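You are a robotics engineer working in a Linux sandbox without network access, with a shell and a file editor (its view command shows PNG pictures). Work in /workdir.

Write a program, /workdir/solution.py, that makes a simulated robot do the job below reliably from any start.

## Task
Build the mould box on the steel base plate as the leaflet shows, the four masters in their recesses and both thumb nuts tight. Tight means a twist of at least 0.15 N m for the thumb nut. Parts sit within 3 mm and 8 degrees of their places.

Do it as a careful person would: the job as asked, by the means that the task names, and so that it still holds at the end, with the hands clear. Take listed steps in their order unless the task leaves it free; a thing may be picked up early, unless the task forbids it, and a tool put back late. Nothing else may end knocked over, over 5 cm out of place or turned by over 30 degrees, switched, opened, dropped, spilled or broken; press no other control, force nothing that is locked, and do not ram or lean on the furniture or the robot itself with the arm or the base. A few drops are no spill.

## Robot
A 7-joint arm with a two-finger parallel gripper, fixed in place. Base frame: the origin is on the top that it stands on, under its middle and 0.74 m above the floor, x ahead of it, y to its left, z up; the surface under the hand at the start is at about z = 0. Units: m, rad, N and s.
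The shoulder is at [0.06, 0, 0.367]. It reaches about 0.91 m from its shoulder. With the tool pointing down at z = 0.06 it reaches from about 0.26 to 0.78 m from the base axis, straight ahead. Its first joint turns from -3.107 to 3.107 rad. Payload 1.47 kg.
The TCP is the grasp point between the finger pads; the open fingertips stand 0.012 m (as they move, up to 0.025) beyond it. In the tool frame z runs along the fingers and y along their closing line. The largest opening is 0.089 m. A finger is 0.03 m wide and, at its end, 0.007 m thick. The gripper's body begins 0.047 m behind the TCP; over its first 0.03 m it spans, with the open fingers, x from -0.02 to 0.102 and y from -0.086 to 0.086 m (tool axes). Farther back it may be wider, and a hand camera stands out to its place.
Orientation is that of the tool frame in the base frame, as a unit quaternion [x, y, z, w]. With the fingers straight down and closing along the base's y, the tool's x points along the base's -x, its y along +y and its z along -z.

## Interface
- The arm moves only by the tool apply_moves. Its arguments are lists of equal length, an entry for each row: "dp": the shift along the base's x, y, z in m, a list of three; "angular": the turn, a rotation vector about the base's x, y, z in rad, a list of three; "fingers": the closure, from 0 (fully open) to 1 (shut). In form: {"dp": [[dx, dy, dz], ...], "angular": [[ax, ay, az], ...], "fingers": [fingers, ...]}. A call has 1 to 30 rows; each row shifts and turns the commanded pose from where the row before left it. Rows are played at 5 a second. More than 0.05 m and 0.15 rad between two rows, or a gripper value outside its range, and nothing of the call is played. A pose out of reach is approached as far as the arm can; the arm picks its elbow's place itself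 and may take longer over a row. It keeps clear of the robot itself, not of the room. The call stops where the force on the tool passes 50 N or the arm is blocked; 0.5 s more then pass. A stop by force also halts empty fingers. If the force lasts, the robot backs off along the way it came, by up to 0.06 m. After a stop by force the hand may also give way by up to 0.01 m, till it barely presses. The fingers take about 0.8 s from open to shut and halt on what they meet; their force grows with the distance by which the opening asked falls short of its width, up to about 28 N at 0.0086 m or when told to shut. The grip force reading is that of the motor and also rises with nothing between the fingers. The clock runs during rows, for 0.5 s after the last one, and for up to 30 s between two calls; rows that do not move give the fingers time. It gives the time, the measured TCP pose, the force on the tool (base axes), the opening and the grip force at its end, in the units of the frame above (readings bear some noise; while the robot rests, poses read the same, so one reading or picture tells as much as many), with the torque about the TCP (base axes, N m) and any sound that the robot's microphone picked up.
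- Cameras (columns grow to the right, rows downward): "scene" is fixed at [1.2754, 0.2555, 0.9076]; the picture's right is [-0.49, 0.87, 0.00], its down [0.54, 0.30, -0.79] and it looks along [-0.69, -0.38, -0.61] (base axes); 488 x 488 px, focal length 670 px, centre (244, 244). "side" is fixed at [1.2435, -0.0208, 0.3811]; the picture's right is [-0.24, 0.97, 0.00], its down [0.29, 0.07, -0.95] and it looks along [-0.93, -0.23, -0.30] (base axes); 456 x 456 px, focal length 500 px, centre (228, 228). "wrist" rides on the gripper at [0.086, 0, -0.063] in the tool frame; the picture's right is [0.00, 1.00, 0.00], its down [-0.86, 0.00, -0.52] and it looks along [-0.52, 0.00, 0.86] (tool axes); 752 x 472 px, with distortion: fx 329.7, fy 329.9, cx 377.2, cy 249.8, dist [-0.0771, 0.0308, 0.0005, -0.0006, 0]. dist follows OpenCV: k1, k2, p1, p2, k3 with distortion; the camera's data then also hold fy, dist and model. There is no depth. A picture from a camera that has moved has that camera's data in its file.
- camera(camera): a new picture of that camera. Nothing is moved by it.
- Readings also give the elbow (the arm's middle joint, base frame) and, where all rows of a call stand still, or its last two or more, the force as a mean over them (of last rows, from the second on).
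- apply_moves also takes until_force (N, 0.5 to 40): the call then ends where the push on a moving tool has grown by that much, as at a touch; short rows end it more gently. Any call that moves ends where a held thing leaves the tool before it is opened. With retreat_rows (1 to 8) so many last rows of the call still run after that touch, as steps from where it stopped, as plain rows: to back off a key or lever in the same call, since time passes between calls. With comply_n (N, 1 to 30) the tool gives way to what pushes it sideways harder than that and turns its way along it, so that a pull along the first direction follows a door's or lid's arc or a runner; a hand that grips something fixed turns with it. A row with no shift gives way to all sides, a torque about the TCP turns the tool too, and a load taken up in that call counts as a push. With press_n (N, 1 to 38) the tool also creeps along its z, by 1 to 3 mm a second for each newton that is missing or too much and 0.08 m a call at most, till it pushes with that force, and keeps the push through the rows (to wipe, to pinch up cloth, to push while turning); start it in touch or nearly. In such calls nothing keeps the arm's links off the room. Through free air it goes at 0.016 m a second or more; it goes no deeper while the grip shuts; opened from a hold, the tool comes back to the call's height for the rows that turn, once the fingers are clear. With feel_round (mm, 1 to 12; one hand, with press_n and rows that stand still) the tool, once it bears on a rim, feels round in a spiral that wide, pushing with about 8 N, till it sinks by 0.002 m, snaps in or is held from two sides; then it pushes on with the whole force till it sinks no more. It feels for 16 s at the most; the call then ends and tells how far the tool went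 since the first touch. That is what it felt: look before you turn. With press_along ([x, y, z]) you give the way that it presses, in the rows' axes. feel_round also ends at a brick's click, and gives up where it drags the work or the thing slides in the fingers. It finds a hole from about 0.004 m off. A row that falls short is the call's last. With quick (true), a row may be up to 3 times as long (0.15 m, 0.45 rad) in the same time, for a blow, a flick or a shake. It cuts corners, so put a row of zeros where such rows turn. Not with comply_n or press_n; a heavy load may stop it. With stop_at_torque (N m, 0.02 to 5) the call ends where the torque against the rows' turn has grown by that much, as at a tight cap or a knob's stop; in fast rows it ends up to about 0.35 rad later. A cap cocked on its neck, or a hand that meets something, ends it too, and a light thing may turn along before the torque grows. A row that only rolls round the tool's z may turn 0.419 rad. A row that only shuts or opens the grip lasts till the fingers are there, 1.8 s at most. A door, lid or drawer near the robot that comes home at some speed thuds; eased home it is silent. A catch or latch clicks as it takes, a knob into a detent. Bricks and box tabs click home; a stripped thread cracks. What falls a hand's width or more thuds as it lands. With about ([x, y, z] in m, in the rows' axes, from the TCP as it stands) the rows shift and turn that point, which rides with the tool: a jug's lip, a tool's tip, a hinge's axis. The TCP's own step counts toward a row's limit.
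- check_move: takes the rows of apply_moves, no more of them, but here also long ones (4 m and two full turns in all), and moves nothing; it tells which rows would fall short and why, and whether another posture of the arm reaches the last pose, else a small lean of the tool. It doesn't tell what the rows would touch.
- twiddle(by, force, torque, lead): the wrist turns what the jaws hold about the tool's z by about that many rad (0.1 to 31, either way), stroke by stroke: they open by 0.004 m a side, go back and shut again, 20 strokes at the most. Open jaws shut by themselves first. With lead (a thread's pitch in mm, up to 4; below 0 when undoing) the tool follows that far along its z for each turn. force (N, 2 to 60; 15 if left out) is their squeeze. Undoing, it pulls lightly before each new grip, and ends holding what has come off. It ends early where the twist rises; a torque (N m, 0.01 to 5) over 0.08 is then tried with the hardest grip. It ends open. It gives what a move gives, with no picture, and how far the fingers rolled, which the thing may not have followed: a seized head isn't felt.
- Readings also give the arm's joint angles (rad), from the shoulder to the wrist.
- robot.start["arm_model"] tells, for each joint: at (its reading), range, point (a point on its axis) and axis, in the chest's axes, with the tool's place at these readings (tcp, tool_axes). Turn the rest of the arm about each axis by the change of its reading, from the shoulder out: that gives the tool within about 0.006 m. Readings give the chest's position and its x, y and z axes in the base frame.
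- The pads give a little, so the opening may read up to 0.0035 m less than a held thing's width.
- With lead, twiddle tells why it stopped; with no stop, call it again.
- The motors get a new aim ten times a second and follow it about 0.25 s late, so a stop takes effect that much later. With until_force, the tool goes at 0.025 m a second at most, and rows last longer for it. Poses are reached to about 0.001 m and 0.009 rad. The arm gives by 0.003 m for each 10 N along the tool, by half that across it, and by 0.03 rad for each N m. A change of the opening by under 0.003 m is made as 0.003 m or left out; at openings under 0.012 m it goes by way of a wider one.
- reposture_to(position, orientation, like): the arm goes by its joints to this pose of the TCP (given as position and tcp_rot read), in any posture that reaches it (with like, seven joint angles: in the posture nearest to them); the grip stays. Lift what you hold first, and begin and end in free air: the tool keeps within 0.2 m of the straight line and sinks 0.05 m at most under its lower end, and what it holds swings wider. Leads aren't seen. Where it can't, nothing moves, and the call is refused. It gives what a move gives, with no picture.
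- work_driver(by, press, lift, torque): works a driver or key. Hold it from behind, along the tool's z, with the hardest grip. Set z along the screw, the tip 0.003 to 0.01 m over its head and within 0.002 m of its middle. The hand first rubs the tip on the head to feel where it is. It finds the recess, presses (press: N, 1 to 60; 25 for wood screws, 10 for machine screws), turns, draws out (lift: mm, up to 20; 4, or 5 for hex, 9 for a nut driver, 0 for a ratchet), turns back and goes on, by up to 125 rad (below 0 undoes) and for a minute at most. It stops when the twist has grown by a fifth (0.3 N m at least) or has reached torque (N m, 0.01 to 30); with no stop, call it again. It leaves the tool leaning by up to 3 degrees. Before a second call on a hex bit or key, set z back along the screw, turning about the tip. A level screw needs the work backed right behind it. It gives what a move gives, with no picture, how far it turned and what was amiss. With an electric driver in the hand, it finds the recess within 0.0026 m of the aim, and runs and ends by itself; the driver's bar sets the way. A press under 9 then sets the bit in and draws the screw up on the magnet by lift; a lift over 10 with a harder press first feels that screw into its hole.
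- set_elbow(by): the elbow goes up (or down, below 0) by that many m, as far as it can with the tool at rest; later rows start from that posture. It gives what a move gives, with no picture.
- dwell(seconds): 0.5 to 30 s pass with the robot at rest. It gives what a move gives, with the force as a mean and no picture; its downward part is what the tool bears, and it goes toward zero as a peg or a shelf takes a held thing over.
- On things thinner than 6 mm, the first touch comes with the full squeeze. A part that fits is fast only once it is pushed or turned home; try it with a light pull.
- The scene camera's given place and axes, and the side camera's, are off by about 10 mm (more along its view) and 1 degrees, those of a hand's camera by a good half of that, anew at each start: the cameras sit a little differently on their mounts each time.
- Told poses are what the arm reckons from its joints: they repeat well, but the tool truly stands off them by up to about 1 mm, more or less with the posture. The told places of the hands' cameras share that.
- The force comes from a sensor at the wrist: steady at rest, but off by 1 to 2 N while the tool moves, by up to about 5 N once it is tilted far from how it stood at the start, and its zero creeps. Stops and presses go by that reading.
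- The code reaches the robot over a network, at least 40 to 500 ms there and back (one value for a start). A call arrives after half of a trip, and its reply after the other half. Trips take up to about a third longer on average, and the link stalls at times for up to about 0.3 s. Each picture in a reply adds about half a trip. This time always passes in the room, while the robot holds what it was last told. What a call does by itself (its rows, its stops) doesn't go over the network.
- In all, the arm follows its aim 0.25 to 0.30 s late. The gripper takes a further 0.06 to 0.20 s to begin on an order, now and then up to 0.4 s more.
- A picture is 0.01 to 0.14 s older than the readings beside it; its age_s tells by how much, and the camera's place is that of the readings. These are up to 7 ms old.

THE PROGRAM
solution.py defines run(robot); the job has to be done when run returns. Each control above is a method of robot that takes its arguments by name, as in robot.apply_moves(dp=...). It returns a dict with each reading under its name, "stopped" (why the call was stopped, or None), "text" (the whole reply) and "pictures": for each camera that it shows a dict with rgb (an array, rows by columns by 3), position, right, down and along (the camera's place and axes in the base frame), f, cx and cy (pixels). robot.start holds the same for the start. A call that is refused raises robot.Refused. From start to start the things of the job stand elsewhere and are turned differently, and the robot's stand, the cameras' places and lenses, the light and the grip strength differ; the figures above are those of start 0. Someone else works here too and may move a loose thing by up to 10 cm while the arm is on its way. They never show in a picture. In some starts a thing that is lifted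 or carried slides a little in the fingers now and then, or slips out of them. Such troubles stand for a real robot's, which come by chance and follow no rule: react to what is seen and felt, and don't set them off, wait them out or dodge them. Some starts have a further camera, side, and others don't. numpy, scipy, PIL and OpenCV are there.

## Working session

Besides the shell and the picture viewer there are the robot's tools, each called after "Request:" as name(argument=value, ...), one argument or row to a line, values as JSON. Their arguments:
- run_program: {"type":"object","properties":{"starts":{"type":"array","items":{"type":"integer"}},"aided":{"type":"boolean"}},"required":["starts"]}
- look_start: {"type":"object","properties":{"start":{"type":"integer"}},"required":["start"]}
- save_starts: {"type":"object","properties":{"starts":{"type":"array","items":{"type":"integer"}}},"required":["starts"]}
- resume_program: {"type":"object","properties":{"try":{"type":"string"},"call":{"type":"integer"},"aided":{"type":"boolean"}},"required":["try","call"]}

Start 0 reads:
time_s: 0.0
position: [0.1762, -0.4861, 0.3381]
tcp_rot: [0.001, 1.0, 0.0, 0.0]
force: [0.0, 0.0, 0.0]
wrist_torque: [0.0, 0.0, 0.0]
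gripper_width: 0.0888
grasp_force: 0.0
joint angles: [-1.3, 0.093, -0.038, 1.897, 0.003, 1.152, 1.805]
elbow: [0.0789, -0.077, 0.6539]
chest position: [-0.0001, 0.0001, 0.3671]
chest axes: [[1.0, 0.0, 0.0], [0.0, 1.0, 0.0], [0.0, 0.0, 1.0]]
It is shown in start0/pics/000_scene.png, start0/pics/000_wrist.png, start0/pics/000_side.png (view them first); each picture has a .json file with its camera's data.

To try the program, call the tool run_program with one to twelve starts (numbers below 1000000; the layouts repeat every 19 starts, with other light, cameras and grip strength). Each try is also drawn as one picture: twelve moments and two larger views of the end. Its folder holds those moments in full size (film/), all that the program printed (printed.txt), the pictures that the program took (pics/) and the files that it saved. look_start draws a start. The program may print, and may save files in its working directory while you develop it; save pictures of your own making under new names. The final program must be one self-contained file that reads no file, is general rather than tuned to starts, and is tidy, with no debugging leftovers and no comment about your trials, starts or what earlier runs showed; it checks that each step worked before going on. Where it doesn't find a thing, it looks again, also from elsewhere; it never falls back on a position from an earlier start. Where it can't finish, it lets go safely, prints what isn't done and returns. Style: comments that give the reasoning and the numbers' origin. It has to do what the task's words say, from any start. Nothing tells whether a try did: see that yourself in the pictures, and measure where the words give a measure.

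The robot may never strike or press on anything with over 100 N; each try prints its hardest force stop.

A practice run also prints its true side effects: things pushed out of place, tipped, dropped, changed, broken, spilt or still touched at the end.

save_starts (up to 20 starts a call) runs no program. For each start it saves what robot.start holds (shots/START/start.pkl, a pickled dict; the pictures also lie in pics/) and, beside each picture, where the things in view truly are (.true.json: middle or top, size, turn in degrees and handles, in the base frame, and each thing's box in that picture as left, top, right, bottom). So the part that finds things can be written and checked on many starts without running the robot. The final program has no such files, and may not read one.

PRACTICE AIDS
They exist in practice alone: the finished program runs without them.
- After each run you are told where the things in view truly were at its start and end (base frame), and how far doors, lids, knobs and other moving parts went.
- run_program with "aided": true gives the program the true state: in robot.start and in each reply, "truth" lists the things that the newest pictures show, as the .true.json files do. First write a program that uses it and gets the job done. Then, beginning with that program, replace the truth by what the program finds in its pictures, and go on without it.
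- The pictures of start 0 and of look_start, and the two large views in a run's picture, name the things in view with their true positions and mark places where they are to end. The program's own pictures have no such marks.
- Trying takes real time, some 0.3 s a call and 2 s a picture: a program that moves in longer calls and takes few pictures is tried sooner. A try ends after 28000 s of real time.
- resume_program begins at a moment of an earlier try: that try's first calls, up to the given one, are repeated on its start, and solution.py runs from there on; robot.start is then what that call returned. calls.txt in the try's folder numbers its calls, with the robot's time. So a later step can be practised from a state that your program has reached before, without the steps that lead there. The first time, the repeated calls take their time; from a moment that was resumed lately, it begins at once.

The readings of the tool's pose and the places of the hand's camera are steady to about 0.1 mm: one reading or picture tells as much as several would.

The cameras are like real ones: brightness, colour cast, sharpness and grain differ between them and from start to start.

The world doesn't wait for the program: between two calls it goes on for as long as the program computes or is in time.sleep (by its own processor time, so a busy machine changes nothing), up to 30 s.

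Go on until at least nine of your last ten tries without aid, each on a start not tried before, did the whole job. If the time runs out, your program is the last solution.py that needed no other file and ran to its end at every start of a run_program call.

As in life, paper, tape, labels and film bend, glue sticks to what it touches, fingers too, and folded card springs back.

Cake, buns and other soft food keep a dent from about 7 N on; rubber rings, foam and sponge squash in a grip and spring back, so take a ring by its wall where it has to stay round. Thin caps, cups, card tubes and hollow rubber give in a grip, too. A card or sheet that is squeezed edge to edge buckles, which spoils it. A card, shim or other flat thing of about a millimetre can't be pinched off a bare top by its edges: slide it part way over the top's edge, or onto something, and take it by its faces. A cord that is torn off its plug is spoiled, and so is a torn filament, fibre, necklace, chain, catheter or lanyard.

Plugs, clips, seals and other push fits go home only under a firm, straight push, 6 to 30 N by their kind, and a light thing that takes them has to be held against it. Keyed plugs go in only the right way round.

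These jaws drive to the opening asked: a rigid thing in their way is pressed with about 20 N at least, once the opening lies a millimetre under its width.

```bash
cd /workdir && ls -laR . | head -50 && cat start0/pics/*.json && nproc && free -g && python3 -c "import cv2, scipy, numpy; print(cv2.__version__, scipy.__version__, numpy.__version__)"
```

```text
.:
total 16
drwxr-xr-x  4 agent agent 4096 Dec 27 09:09 .
drwxr-xr-x 22 root  root  4096 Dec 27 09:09 ..
drwxr-xr-x  2 agent agent 4096 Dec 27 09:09 pics
drwxr-xr-x  3 agent agent 4096 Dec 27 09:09 start0

./pics:
total 8
drwxr-xr-x 2 agent agent 4096 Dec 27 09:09 .
drwxr-xr-x 4 agent agent 4096 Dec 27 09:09 ..

./start0:
total 12
drwxr-xr-x 3 agent agent 4096 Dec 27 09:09 .
drwxr-xr-x 4 agent agent 4096 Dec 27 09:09 ..
drwxr-xr-x 2 agent agent 4096 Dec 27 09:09 pics

./start0/pics:
total 1172
drwxr-xr-x 2 agent agent   4096 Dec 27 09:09 .
drwxr-xr-x 3 agent agent   4096 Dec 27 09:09 ..
-rw-r--r-- 1 agent agent    195 Jan  1  1970 000_scene.json
-rw-r--r-- 1 agent agent 367123 Jan  1  1970 000_scene.png
-rw-r--r-- 1 agent agent    199 Jan  1  1970 000_side.json
-rw-r--r-- 1 agent agent 319422 Jan  1  1970 000_side.png
-rw-r--r-- 1 agent agent    275 Jan  1  1970 000_wrist.json
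-rw-r--r-- 1 agent agent 491324 Jan  1  1970 000_wrist.png
{"position": [1.2754, 0.2555, 0.9076], "right": [-0.4872, 0.8733, 0.0], "down": [0.5353, 0.2986, -0.7901], "along": [-0.69, -0.3849, -0.613], "f": 670.4, "cx": 244.0, "cy": 244.0, "age_s": 0.028}{"position": [1.2435, -0.0208, 0.3811], "right": [-0.2402, 0.9707, 0.0], "down": [0.2886, 0.0714, -0.9548], "along": [-0.9268, -0.2294, -0.2973], "f": 499.7, "cx": 228.0, "cy": 228.0, "age_s": 0.035}{"position": [0.0903, -0.4857, 0.4012], "right": [0.0002, 1.0, 0.0007], "down": [0.8558, -0.0005, 0.5174], "along": [0.5174, 0.0005, -0.8558], "f": 329.7, "cx": 377.2, "cy": 249.8, "fy": 329.9, "dist": [-0.0771, 0.0308, 0.0005, -0.0006, 0], "model": "radial", "age_s": 0.045}2
               total        used        free      shared  buff/cache   available
Mem:               3           0           3           0           0           3
Swap:              0           0           0
4.12.0 1.16.1 2.3.5
```

View /workdir/start0/pics/000_scene.png

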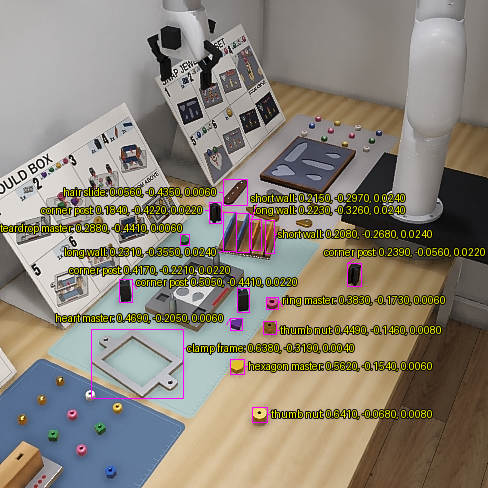

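View /workdir/start0/pics/000_wrist.png

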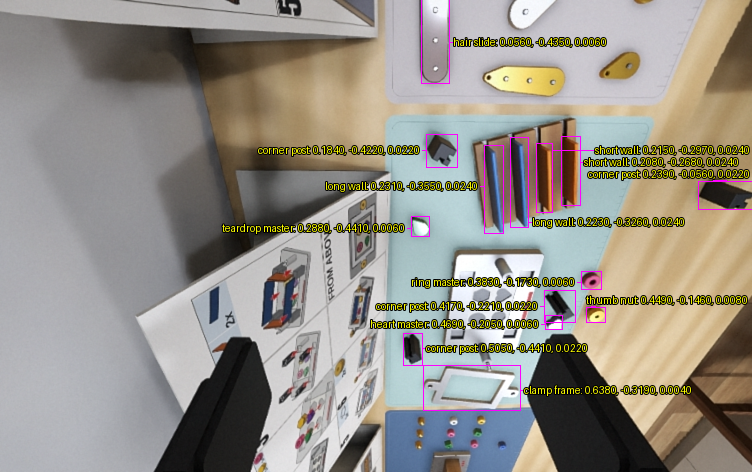

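View /workdir/start0/pics/000_side.png

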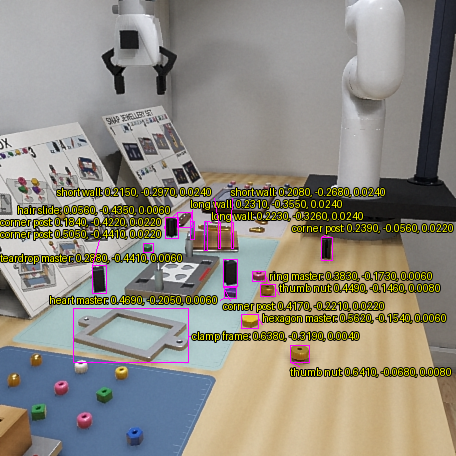

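Request:
save_starts(
  starts=[0,1,2,3,4,5,6,7,8,9,10,11,12,13,14,15,16,17,18],
)

```text
shots/0: start.pkl, pics/000_scene.true.json, pics/000_wrist.true.json, pics/000_side.true.json
shots/1: start.pkl, pics/000_scene.true.json, pics/000_wrist.true.json, pics/000_side.true.json
shots/2: start.pkl, pics/000_scene.true.json, pics/000_wrist.true.json, pics/000_side.true.json
shots/3: start.pkl, pics/000_scene.true.json, pics/000_wrist.true.json, pics/000_side.true.json
shots/4: start.pkl, pics/000_scene.true.json, pics/000_wrist.true.json, pics/000_side.true.json
shots/5: start.pkl, pics/000_scene.true.json, pics/000_wrist.true.json, pics/000_side.true.json
shots/6: start.pkl, pics/000_scene.true.json, pics/000_wrist.true.json, pics/000_side.true.json
shots/7: start.pkl, pics/000_scene.true.json, pics/000_wrist.true.json, pics/000_side.true.json
shots/8: start.pkl, pics/000_scene.true.json, pics/000_wrist.true.json, pics/000_side.true.json
shots/9: start.pkl, pics/000_scene.true.json, pics/000_wrist.true.json, pics/000_side.true.json
shots/10: start.pkl, pics/000_scene.true.json, pics/000_wrist.true.json, pics/000_side.true.json
shots/11: start.pkl, pics/000_scene.true.json, pics/000_wrist.true.json, pics/000_side.true.json
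shots/12: start.pkl, pics/000_scene.true.json, pics/000_wrist.true.json, pics/000_side.true.json
shots/13: start.pkl, pics/000_scene.true.json, pics/000_wrist.true.json, pics/000_side.true.json
shots/14: start.pkl, pics/000_scene.true.json, pics/000_wrist.true.json, pics/000_side.true.json
shots/15: start.pkl, pics/000_scene.true.json, pics/000_wrist.true.json, pics/000_side.true.json
shots/16: start.pkl, pics/000_scene.true.json, pics/000_wrist.true.json, pics/000_side.true.json
shots/17: start.pkl, pics/000_scene.true.json, pics/000_wrist.true.json, pics/000_side.true.json
shots/18: start.pkl, pics/000_scene.true.json, pics/000_wrist.true.json, pics/000_side.true.json
```

```bash
cd /workdir && ls -R shots/0 && cat shots/0/pics/000_scene.true.json && python3 -c "
import pickle
d=pickle.load(open('shots/0/start.pkl','rb'))
for k,v in d.items():
    if k=='pictures':
        for c,p in v.items(): print(c,{a:(b if a!='rgb' else b.shape) for a,b in p.items()})
    else: print(k,':',v)
"; pip list 2>/dev/null
```

```text
shots/0:
pics
start.pkl

shots/0/pics:
000_scene.json
000_scene.png
000_scene.true.json
000_side.json
000_side.png
000_side.true.json
000_wrist.json
000_wrist.png
000_wrist.true.json
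{"time_s": 0.0, "things": [{"name": "ring master", "centre": [0.383, -0.173, 0.006], "size": [0.025, 0.025, 0.012], "yaw": -53.0, "tilt": 0, "foot_top_z": [0.0, 0.012], "box": [266, 297, 278, 309]}, {"name": "hexagon master", "centre": [0.562, -0.154, 0.006], "size": [0.027, 0.023, 0.012], "yaw": 25.0, "tilt": 0, "foot_top_z": [0.0, 0.012], "box": [230, 359, 244, 374]}, {"name": "teardrop master", "centre": [0.288, -0.441, 0.006], "size": [0.021, 0.029, 0.012], "yaw": 129.0, "tilt": 0, "foot_top_z": [0.0, 0.012], "box": [180, 234, 189, 245]}, {"name": "heart master", "centre": [0.469, -0.205, 0.006], "size": [0.025, 0.023, 0.012], "yaw": 144.0, "tilt": 0, "foot_top_z": [0.0, 0.012], "box": [230, 318, 242, 330]}, {"name": "corner post", "centre": [0.417, -0.221, 0.022], "size": [0.02, 0.02, 0.044], "yaw": 39.0, "tilt": 0, "foot_top_z": [0.0, 0.044], "box": [237, 288, 249, 312]}, {"name": "corner post", "centre": [0.505, -0.441, 0.022], "size": [0.02, 0.02, 0.044], "yaw": 33.0, "tilt": 0, "foot_top_z": [0.0, 0.044], "box": [119, 279, 132, 302]}, {"name": "corner post", "centre": [0.184, -0.422, 0.022], "size": [0.02, 0.02, 0.044], "yaw": 153.0, "tilt": 0, "foot_top_z": [0.0, 0.044], "box": [209, 202, 221, 223]}, {"name": "corner post", "centre": [0.239, -0.056, 0.022], "size": [0.02, 0.02, 0.044], "yaw": -179.0, "tilt": 0, "foot_top_z": [0.0, 0.044], "box": [347, 263, 361, 286]}, {"name": "long wall", "centre": [0.223, -0.326, 0.024], "size": [0.103, 0.004, 0.036], "yaw": -165.0, "tilt": 0, "foot_top_z": [0.006, 0.042], "box": [236, 213, 249, 252]}, {"name": "long wall", "centre": [0.231, -0.355, 0.024], "size": [0.103, 0.004, 0.036], "yaw": -165.0, "tilt": 0, "foot_top_z": [0.006, 0.042], "box": [223, 212, 236, 251]}, {"name": "short wall", "centre": [0.208, -0.268, 0.024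], "size": [0.075, 0.004, 0.036], "yaw": -165.0, "tilt": 0, "foot_top_z": [0.006, 0.042], "box": [265, 220, 274, 253]}, {"name": "short wall", "centre": [0.215, -0.297, 0.024], "size": [0.075, 0.004, 0.036], "yaw": -165.0, "tilt": 0, "foot_top_z": [0.006, 0.042], "box": [251, 219, 261, 250]}, {"name": "clamp frame", "centre": [0.638, -0.319, 0.004], "size": [0.188, 0.106, 0.008], "yaw": -100.0, "tilt": 0, "foot_top_z": [0.0, 0.008], "box": [91, 329, 183, 398]}, {"name": "thumb nut", "centre": [0.641, -0.068, 0.008], "size": [0.025, 0.025, 0.015], "yaw": -69.0, "tilt": 0, "foot_top_z": [0.0, 0.015], "box": [252, 407, 267, 422]}, {"name": "thumb nut", "centre": [0.449, -0.146, 0.008], "size": [0.025, 0.025, 0.015], "yaw": -145.0, "tilt": 0, "foot_top_z": [0.0, 0.015], "box": [263, 321, 276, 334]}, {"name": "hair slide", "centre": [0.056, -0.435, 0.006], "size": [0.118, 0.028, 0.012], "yaw": -176.0, "tilt": 0, "foot_top_z": [0.0, 0.012], "box": [223, 179, 247, 205]}]}stopped : None
text : time_s: 0.0
position: [0.1762, -0.4861, 0.3381]
tcp_rot: [0.001, 1.0, 0.0, 0.0]
force: [0.0, 0.0, 0.0]
wrist_torque: [0.0, 0.0, 0.0]
gripper_width: 0.0888
grasp_force: 0.0
joint angles: [-1.3, 0.093, -0.038, 1.897, 0.003, 1.152, 1.805]
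elbow: [0.0789, -0.077, 0.6539]
chest position: [-0.0001, 0.0001, 0.3671]
chest axes: [[1.0, 0.0, 0.0], [0.0, 1.0, 0.0], [0.0, 0.0, 1.0]]
time_s : 0.0
position : [0.1762, -0.4861, 0.3381]
tcp_rot : [0.001, 1.0, 0.0, 0.0]
force : [0.0, 0.0, 0.0]
wrist_torque : [0.0, 0.0, 0.0]
gripper_width : 0.0888
grasp_force : 0.0
joint angles : [-1.3, 0.093, -0.038, 1.897, 0.003, 1.152, 1.805]
elbow : [0.0789, -0.077, 0.6539]
chest position : [-0.0001, 0.0001, 0.3671]
chest axes : [[1.0, 0.0, 0.0], [0.0, 1.0, 0.0], [0.0, 0.0, 1.0]]
scene {'position': array([1.2754, 0.2555, 0.9076]), 'right': array([-0.4872,  0.8733,  0.    ]), 'down': array([ 0.5353,  0.2986, -0.7901]), 'along': array([-0.69  , -0.3849, -0.613 ]), 'f': 670.4, 'cx': 244.0, 'cy': 244.0, 'age_s': 0.028, 'rgb': (488, 488, 3)}
wrist {'position': array([ 0.0903, -0.4857,  0.4012]), 'right': array([2.e-04, 1.e+00, 7.e-04]), 'down': array([ 8.558e-01, -5.000e-04,  5.174e-01]), 'along': array([ 5.174e-01,  5.000e-04, -8.558e-01]), 'f': 329.7, 'cx': 377.2, 'cy': 249.8, 'fy': 329.9, 'dist': array([-0.0771,  0.0308,  0.0005, -0.0006,  0.    ]), 'model': 'radial', 'age_s': 0.045, 'rgb': (472, 752, 3)}
side {'position': array([ 1.2435, -0.0208,  0.3811]), 'right': array([-0.2402,  0.9707,  0.    ]), 'down': array([ 0.2886,  0.0714, -0.9548]), 'along': array([-0.9268, -0.2294, -0.2973]), 'f': 499.7, 'cx': 228.0, 'cy': 228.0, 'age_s': 0.035, 'rgb': (456, 456, 3)}
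arm_model : {'at': [-1.29957, 0.09285, -0.0377, 1.89805, 0.00349, 1.15122, 1.80415], 'range': [[-3.05433, 3.05433], [-2.02458, 2.05949], [-3.05433, 3.05433], [-0.05236, 3.15905], [-3.05433, 3.05433], [-1.65806, 3.10669], [-3.05433, 3.05433]], 'point': [[0.06, 0.0, 0.0], [0.06, 0.0, 0.0], [0.0673, -0.0262, 0.2918], [0.0794, -0.077, 0.2869], [0.1588, -0.4121, 0.218], [0.1588, -0.4121, 0.218], [0.1763, -0.486, 0.121]], 'axis': [[0.0, 0.0, 1.0], [0.9635, 0.2678, 0.0], [0.0248, -0.0894, 0.9957], [0.9728, 0.2315, -0.0035], [0.21, -0.8886, -0.4078], [0.9732, 0.2301, -0.0003], [-0.0004, 0.0003, -1.0]], 'slides': [False, False, False, False, False, False, False], 'tcp': [0.1762, -0.486, -0.0288], 'tool_axes': [[-1.0, 0.0011, 0.0004], [0.0011, 1.0, 0.0003], [-0.0004, 0.0003, -1.0]]}
```

```bash
cd /workdir && python3 -c "
import cv2,numpy as np
for cam in ['scene','wrist']:
  for g in range(0,19,6):
    ims=[cv2.imread(f'shots/{i}/pics/000_{cam}.png') for i in range(g,min(g+6,19))]
    H=max(i.shape[0] for i in ims);W=max(i.shape[1] for i in ims)
    print([i.shape for i in ims])
    ims=[cv2.copyMakeBorder(i,0,H-i.shape[0],0,W-i.shape[1],0) for i in ims]
    while len(ims)<6: ims.append(np.zeros_like(ims[0]))
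    n=3 if cam=='scene' else 2
    cv2.imwrite(f'pics/m_{cam}_{g}.png',np.vstack([np.hstack(ims[k:k+n]) for k in range(0,6,n)]))
"; python3 -m pip list 2>/dev/null; python3 --version; which gcc g++ cc
```

```text
[(488, 488, 3), (488, 488, 3), (488, 488, 3), (488, 488, 3), (488, 488, 3), (488, 488, 3)]
[(488, 488, 3), (488, 488, 3), (488, 488, 3), (488, 488, 3), (488, 488, 3), (488, 488, 3)]
[(488, 488, 3), (488, 488, 3), (488, 488, 3), (488, 488, 3), (488, 488, 3), (488, 488, 3)]
[(488, 488, 3)]
[(472, 752, 3), (472, 752, 3), (472, 752, 3), (472, 752, 3), (472, 752, 3), (472, 752, 3)]
[(472, 752, 3), (472, 752, 3), (472, 752, 3), (472, 752, 3), (472, 752, 3), (472, 752, 3)]
[(472, 752, 3), (472, 752, 3), (472, 752, 3), (472, 752, 3), (472, 752, 3), (472, 752, 3)]
[(472, 752, 3)]
Python 3.13.15which: no gcc in (/usr/local/sbin:/usr/local/bin:/usr/sbin:/usr/bin:/sbin:/bin)
which: no g++ in (/usr/local/sbin:/usr/local/bin:/usr/sbin:/usr/bin:/sbin:/bin)
which: no cc in (/usr/local/sbin:/usr/local/bin:/usr/sbin:/usr/bin:/sbin:/bin)
```

View /workdir/pics/m_scene_0.png

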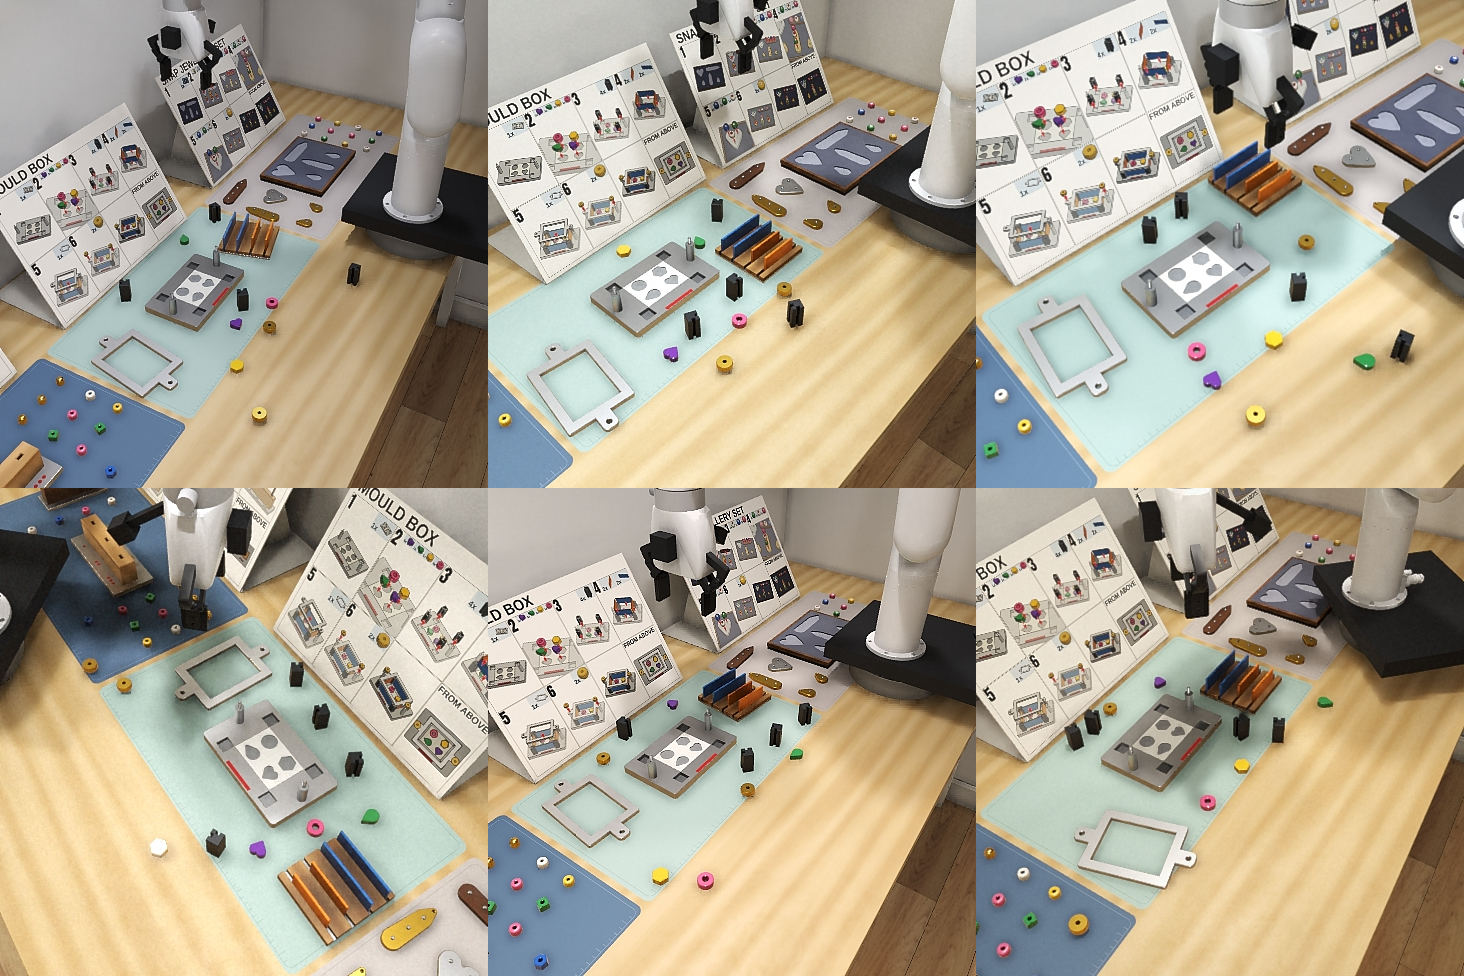

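View /workdir/pics/m_wrist_0.png

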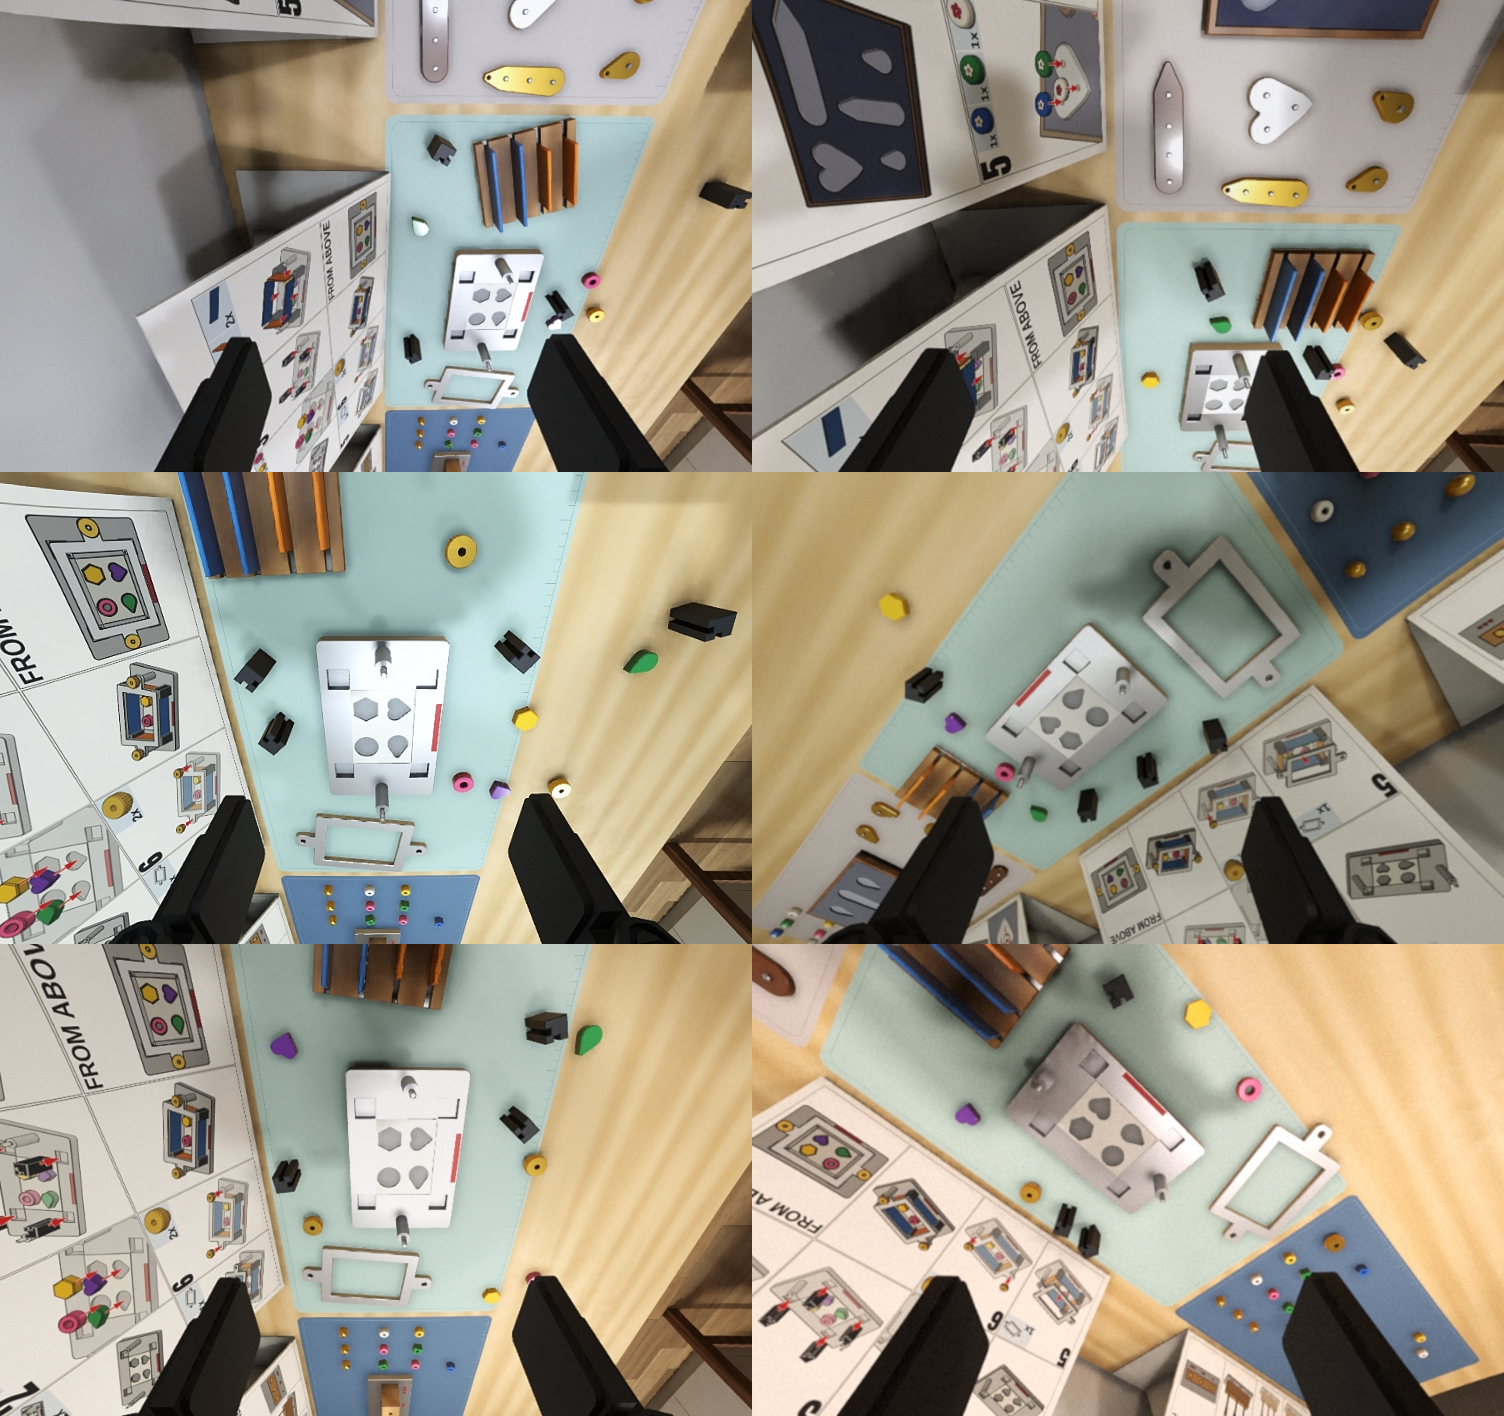

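View /workdir/pics/m_scene_6.png

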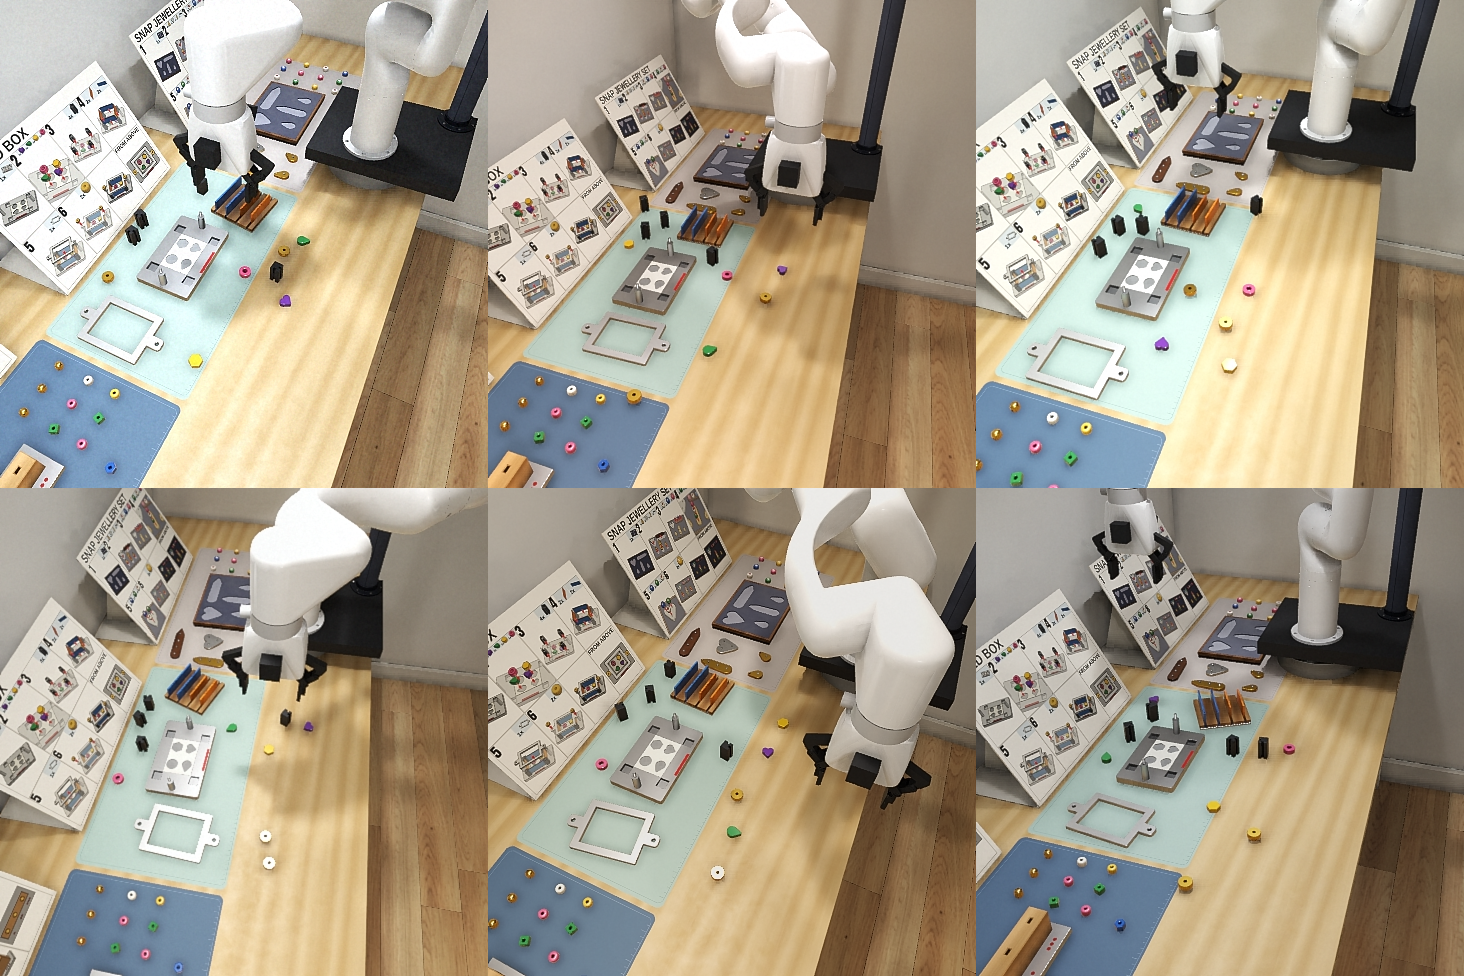

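View /workdir/pics/m_scene_12.png

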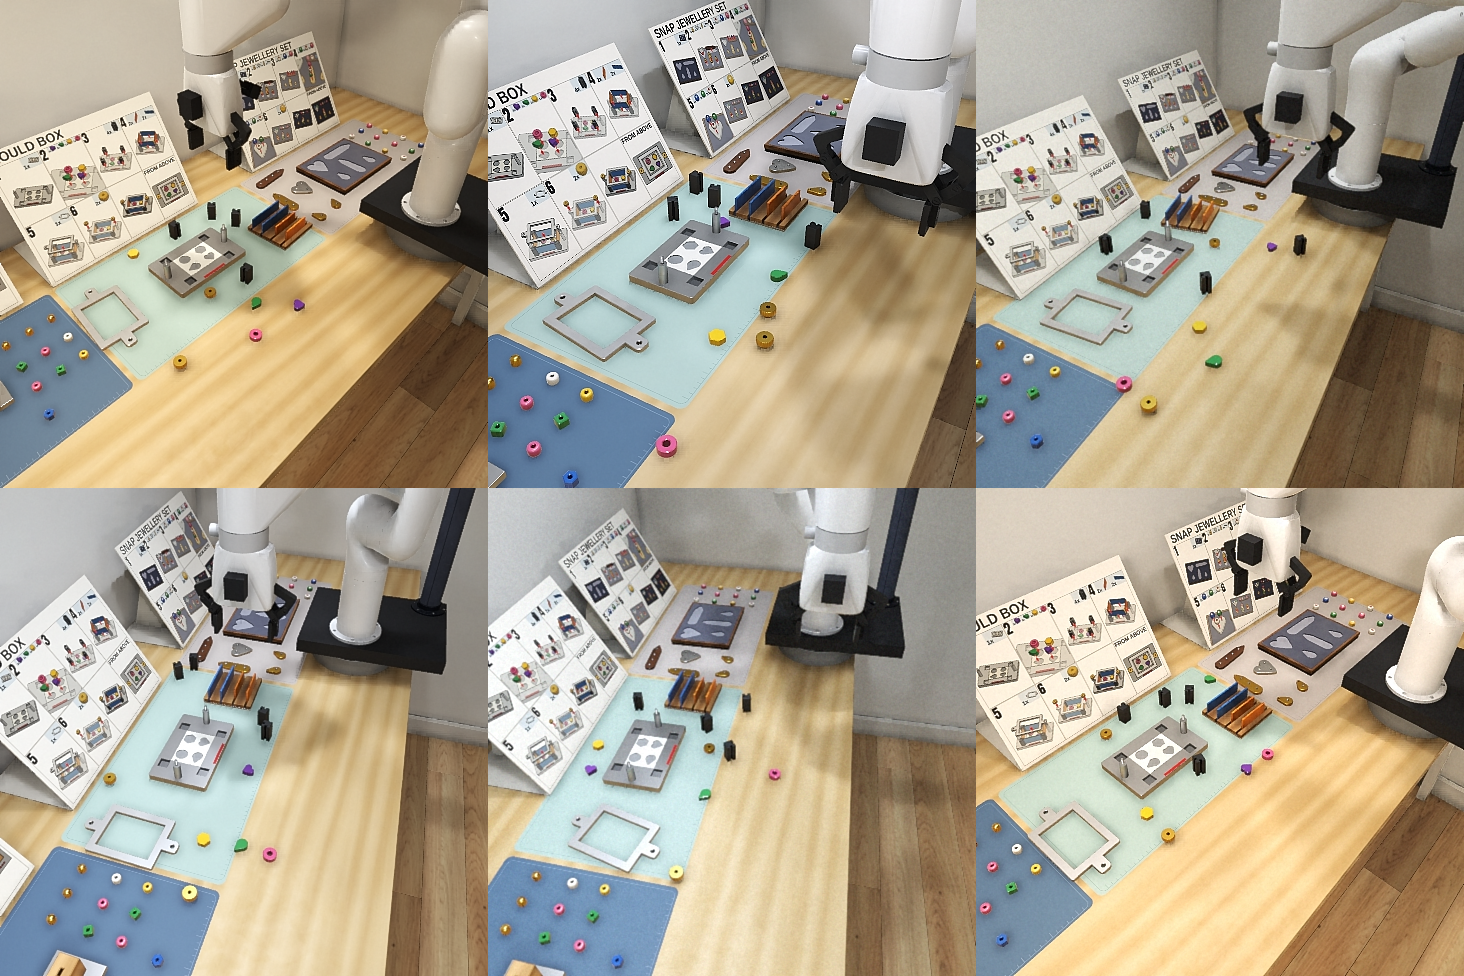

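```bash
cd /workdir && cat > solution.py <<'E'
import numpy as np, os, time
from scipy.spatial.transform import Rotation as Rot
CAM_P=np.array([0.086,0,-0.063])
class Arm:
    def __init__(s,robot):
        s.r=robot; s.last=robot.start; s.p=np.array(robot.start['position'],float); s.R=Rot.from_quat(robot.start['tcp_rot']); s.g=0.0
    def go(s,p,R,g=None,**kw):
        if g is not None: s.g=g
        p=np.array(p,float); d=p-s.p; w=(R*s.R.inv()).as_rotvec()
        n=int(max(1,np.ceil(np.linalg.norm(d)/0.04),np.ceil(np.linalg.norm(w)/0.13)))
        for k in range(0,n,30):
            m=min(30,n-k)
            s.last=s.r.apply_moves(dp=[list(d/n)]*m,angular=[list(w/n)]*m,fingers=[s.g]*m,**kw)
        s.p=p; s.R=R
        print('go',np.round(p,3),s.last['position'],s.last['stopped'],list(s.last.get('pictures',{})),s.last['time_s'])
        return s.last
def down(yaw,pitch=0):
    return Rot.from_euler('z',yaw,degrees=True)*Rot.from_euler('y',180-pitch,degrees=True)
def run(robot):
    print(os.getcwd(),os.listdir('.'),dir(robot), os.path.exists('/workdir/truth.py'))
    a=Arm(robot)
    def camat(c,yaw,pitch):
        R=down(yaw,pitch); a.go(np.array(c)-R.apply(CAM_P),R)
        r=robot.camera(camera='wrist'); print(r['text'])
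    print(robot.start['truth'])
    camat([0.37,-0.25,0.30],-90,15)
    print(a.last['text'])
    for x in (0.48,0.37,0.26):
        camat([x,-0.37,0.25],-90,20)
        camat([x,-0.33,0.17],-90,20)
    camat([0.37,-0.25,0.25],-90,0)
    camat([0.37,-0.28,0.2],0,-25)
    camat([0.33,-0.28,0.15],0,-10)
E
```

```text
(no output)
```

Request:
run_program(
  starts=[2],
  aided=true,
)

```text
start 2: the program ran to its end; ended at 27 s after 20 calls; force stops 0; side effects: none; picture: runs/002_start2/film.png
truly, at the start (base frame, m): ring master middle [0.459, -0.175, 0.006], turned -178.0 degrees; hexagon master middle [0.368, -0.119, 0.006], turned -67.0 degrees; teardrop master middle [0.302, -0.013, 0.006], turned -142.0 degrees; heart master middle [0.471, -0.128, 0.006], turned -61.0 degrees; corner post middle [0.256, 0.011, 0.022], turned 108.0 degrees; corner post middle [0.286, -0.152, 0.022], turned -37.0 degrees; corner post middle [0.304, -0.394, 0.022], turned 135.0 degrees; corner post middle [0.375, -0.386, 0.022], turned -47.0 degrees; long wall middle [0.166, -0.382, 0.024], turned -178.0 degrees; long wall middle [0.167, -0.412, 0.024], turned -178.0 degrees; short wall middle [0.164, -0.322, 0.024], turned -178.0 degrees; short wall middle [0.165, -0.352, 0.024], turned -178.0 degrees; clamp frame middle [0.578, -0.303, 0.004], turned 82.0 degrees; thumb nut middle [0.468, -0.051, 0.008], turned 165.0 degrees; thumb nut middle [0.204, -0.211, 0.008], turned 42.0 degrees; moulding base plate middle [0.374, -0.275, 0.033], turned 180.0 degrees
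truly, at the end (base frame, m): ring master middle [0.459, -0.175, 0.006], turned -178.0 degrees; hexagon master middle [0.368, -0.119, 0.006], turned -67.0 degrees; teardrop master middle [0.302, -0.013, 0.006], turned -142.0 degrees; heart master middle [0.471, -0.128, 0.006], turned -61.0 degrees; corner post middle [0.256, 0.011, 0.022], turned 108.0 degrees; corner post middle [0.286, -0.152, 0.022], turned -37.0 degrees; corner post middle [0.304, -0.394, 0.022], turned 135.0 degrees; corner post middle [0.375, -0.386, 0.022], turned -47.0 degrees; long wall middle [0.166, -0.382, 0.024], turned -178.0 degrees; long wall middle [0.167, -0.412, 0.024], turned -178.0 degrees; short wall middle [0.164, -0.322, 0.024], turned -178.0 degrees; short wall middle [0.165, -0.352, 0.024], turned -178.0 degrees; clamp frame middle [0.578, -0.303, 0.004], turned 82.0 degrees; thumb nut middle [0.468, -0.051, 0.008], turned 165.0 degrees; thumb nut middle [0.204, -0.211, 0.008], turned 42.0 degrees; moulding base plate middle [0.374, -0.275, 0.033], turned 180.0 degrees
.02, 0.044], 'yaw': 135.0, 'tilt': 0, 'foot_top_z': [0.0, 0.044]}, {'name': 'corner post', 'centre': [0.375, -0.386, 0.022], 'size': [0.02, 0.02, 0.044], 'yaw': -47.0, 'tilt': 0, 'foot_top_z': [0.0, 0.044]}, {'name': 'long wall', 'centre': [0.166, -0.382, 0.024], 'size': [0.103, 0.004, 0.036], 'yaw': -178.0, 'tilt': 0, 'foot_top_z': [0.006, 0.042]}, {'name': 'long wall', 'centre': [0.167, -0.412, 0.024], 'size': [0.103, 0.004, 0.036], 'yaw': -178.0, 'tilt': 0, 'foot_top_z': [0.006, 0.042]}, {'name': 'short wall', 'centre': [0.164, -0.322, 0.024], 'size': [0.075, 0.004, 0.036], 'yaw': -178.0, 'tilt': 0, 'foot_top_z': [0.006, 0.042]}, {'name': 'short wall', 'centre': [0.165, -0.352, 0.024], 'size': [0.075, 0.004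, 0.036], 'yaw': -178.0, 'tilt': 0, 'foot_top_z': [0.006, 0.042]}, {'name': 'clamp frame', 'centre': [0.578, -0.303, 0.004], 'size': [0.188, 0.106, 0.008], 'yaw': 82.0, 'tilt': 0, 'foot_top_z': [0.0, 0.008]}, {'name': 'thumb nut', 'centre': [0.468, -0.051, 0.008], 'size': [0.025, 0.025, 0.015], 'yaw': 165.0, 'tilt': 0, 'foot_top_z': [0.0, 0.015]}, {'name': 'thumb nut', 'centre': [0.204, -0.211, 0.008], 'size': [0.025, 0.025, 0.015], 'yaw': 42.0, 'tilt': 0, 'foot_top_z': [0.0, 0.015]}, {'name': 'moulding base plate', 'centre': [0.374, -0.275, 0.033], 'size': [0.192, 0.124, 0.066], 'yaw': 180.0, 'tilt': 0, 'foot_top_z': [0.0, 0.066]}]
go [ 0.37  -0.349  0.261] [0.3709, -0.3493, 0.2602] None [] 3.6
taken
time_s: 3.6
position: [0.3709, -0.3493, 0.2602]
tcp_rot: [0.701, 0.701, -0.091, 0.092]
force: [0.1, 0.4, 0.5]
wrist_torque: [-0.03, 0.02, 0.0]
gripper_width: 0.0888
grasp_force: 0.1
joint angles: [-2.539, -1.538, 1.276, 2.231, 1.384, 1.524, 3.058]
elbow: [0.329, 0.1238, 0.392]
joints allow a turn about the tool's z of: [0.0, -6.283]
chest position: [0.0001, -0.0, 0.367]
chest axes: [[1.0, 0.0, 0.0], [0.0, 1.0, 0.0], [0.0, 0.0, 1.0]]
go [ 0.48  -0.472  0.22 ] [0.391, -0.374, 0.2529] None [] 5.5
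taken
go [ 0.48  -0.432  0.14 ] [0.3912, -0.3698, 0.2456] None [] 7.2
taken
go [ 0.37  -0.472  0.22 ] [0.2809, -0.4094, 0.3255] None [] 9.4
taken
go [ 0.37  -0.432  0.14 ] [0.2809, -0.3699, 0.2455] None [] 11.6
taken
go [ 0.26  -0.472  0.22 ] [0.1721, -0.4097, 0.3247] None [] 14.6
taken
go [ 0.26  -0.432  0.14 ] [0.1715, -0.3696, 0.2447] None [] 16.8
taken
go [ 0.37  -0.336  0.187] [0.2818, -0.2737, 0.2916] None [] 19.0
taken
go [ 0.421 -0.28   0.107] [0.3324, -0.2177, 0.2112] None [] 23.9
taken
go [ 0.404 -0.28   0.073] [0.3139, -0.2183, 0.178] None [] 25.9
taken
```

```bash
cd /workdir && ls -R runs/002_start2 | head -70; cut -c1-600 runs/002_start2/printed.txt | head -5; cat runs/002_start2/calls.txt | cut -c1-300
```

```text
runs/002_start2:
calls.txt
film
film.png
pics
printed.txt
solution.py

runs/002_start2/film:
00_0s.png
01_0s.png
02_6s.png
03_6s.png
04_12s.png
05_12s.png
06_17s.png
07_17s.png
08_24s.png
09_24s.png
10_27s.png
11_27s.png

runs/002_start2/pics:
000_scene.json
000_scene.png
000_side.json
000_side.png
000_wrist.json
000_wrist.png
002_wrist.json
002_wrist.png
005_wrist.json
005_wrist.png
007_wrist.json
007_wrist.png
009_wrist.json
009_wrist.png
012_wrist.json
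012_wrist.png
014_wrist.json
014_wrist.png
017_wrist.json
017_wrist.png
019_wrist.json
019_wrist.png
022_wrist.json
022_wrist.png
024_wrist.json
024_wrist.png
/workdir/runs/002_start2 ['.link', 'solution.py', 'printed.txt', 'pics'] ['Refused', '__class__', '__delattr__', '__dict__', '__dir__', '__doc__', '__eq__', '__firstlineno__', '__format__', '__ge__', '__getattr__', '__getattribute__', '__getstate__', '__gt__', '__hash__', '__init__', '__init_subclass__', '__le__', '__lt__', '__module__', '__ne__', '__new__', '__reduce__', '__reduce_ex__', '__repr__', '__setattr__', '__sizeof__', '__static_attributes__', '__str__', '__subclasshook__', '__weakref__', '_answer', '_n', 'start'] True
[{'name': 'ring master', 'centre': [0.459, -0.175, 0.006], 'size': [0.025, 0.025, 0.012], 'yaw': -178.0, 'tilt': 0, 'foot_top_z': [0.0, 0.012]}, {'name': 'hexagon master', 'centre': [0.368, -0.119, 0.006], 'size': [0.027, 0.023, 0.012], 'yaw': -67.0, 'tilt': 0, 'foot_top_z': [0.0, 0.012]}, {'name': 'teardrop master', 'centre': [0.302, -0.013, 0.006], 'size': [0.021, 0.029, 0.012], 'yaw': -142.0, 'tilt': 0, 'foot_top_z': [0.0, 0.012]}, {'name': 'heart master', 'centre': [0.471, -0.128, 0.006], 'size': [0.025, 0.023, 0.012], 'yaw': -61.0, 'tilt': 0, 'foot_top_z': [0.0, 0.012]}, {'name': 'corner 
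go [ 0.37  -0.349  0.261] [0.3709, -0.3493, 0.2602] None [] 3.6
taken
time_s: 3.6
1 3.6 s apply_moves
2 4.0 s camera
3 5.5 s apply_moves
4 5.9 s camera
5 7.2 s apply_moves
6 7.5 s camera
7 9.4 s apply_moves
8 9.7 s camera
9 11.6 s apply_moves
10 11.9 s camera
11 14.6 s apply_moves
12 14.9 s camera
13 16.8 s apply_moves
14 17.1 s camera
15 19.0 s apply_moves
16 19.4 s camera
17 23.9 s apply_moves
18 24.2 s camera
19 25.9 s apply_moves
20 26.3 s camera
```

View /workdir/runs/002_start2/film.png

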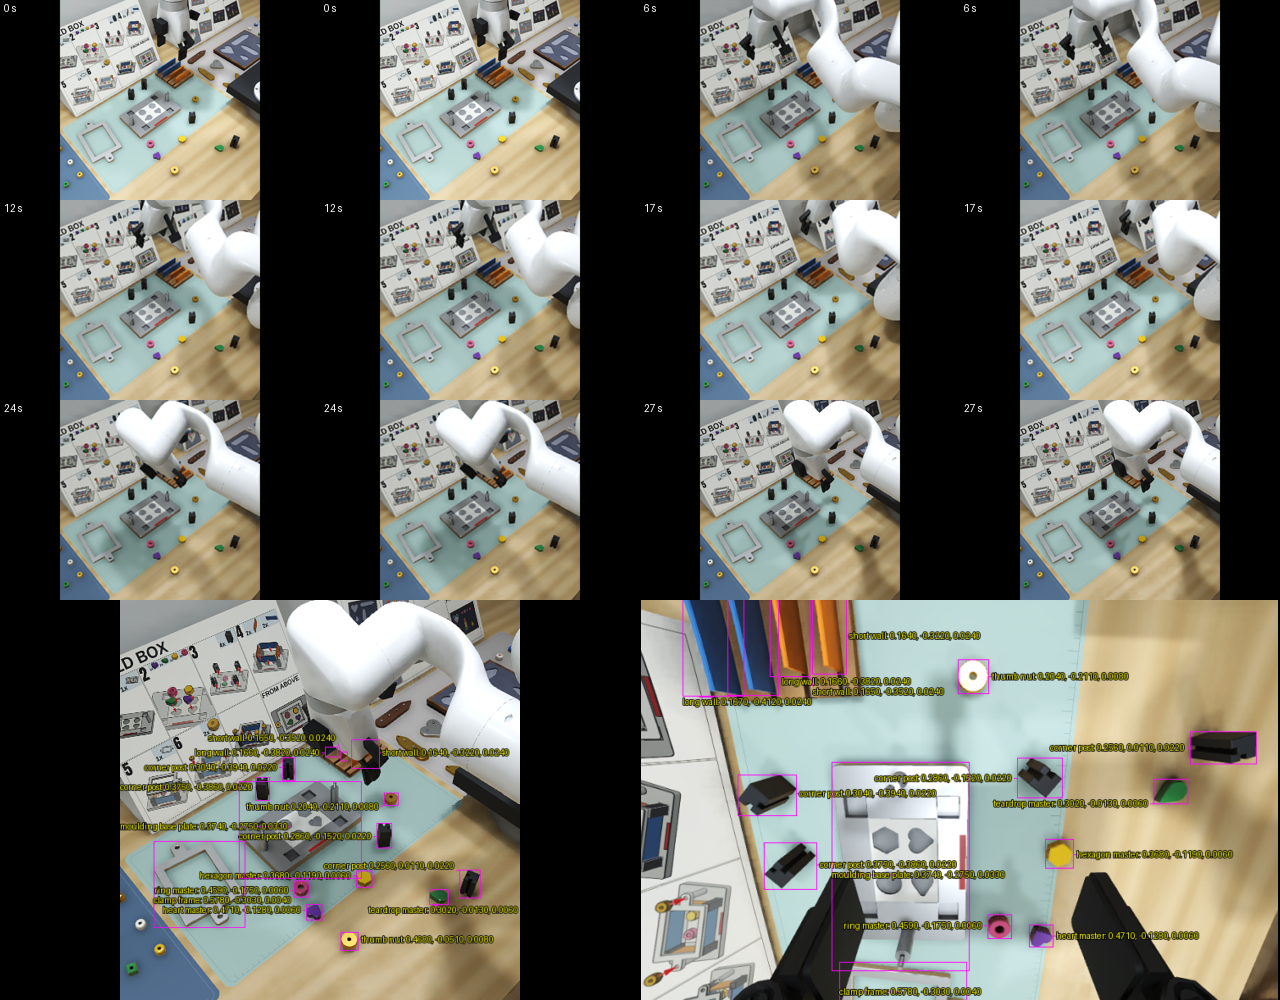

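```bash
cd /workdir && python3 -c "
import cv2,numpy as np
im=cv2.imread('runs/002_start2/pics/007_wrist.png')
im=cv2.rotate(im,cv2.ROTATE_180)
cv2.imwrite('pics/a.png',cv2.resize(im,None,fx=2,fy=2,interpolation=cv2.INTER_CUBIC))
"; grep -A12 "^go \[ 0.48" runs/002_start2/printed.txt | head -5
```

```text
go [ 0.48  -0.472  0.22 ] [0.391, -0.374, 0.2529] None [] 5.5
taken
go [ 0.48  -0.432  0.14 ] [0.3912, -0.3698, 0.2456] None [] 7.2
taken
go [ 0.37  -0.472  0.22 ] [0.2809, -0.4094, 0.3255] None [] 9.4
```

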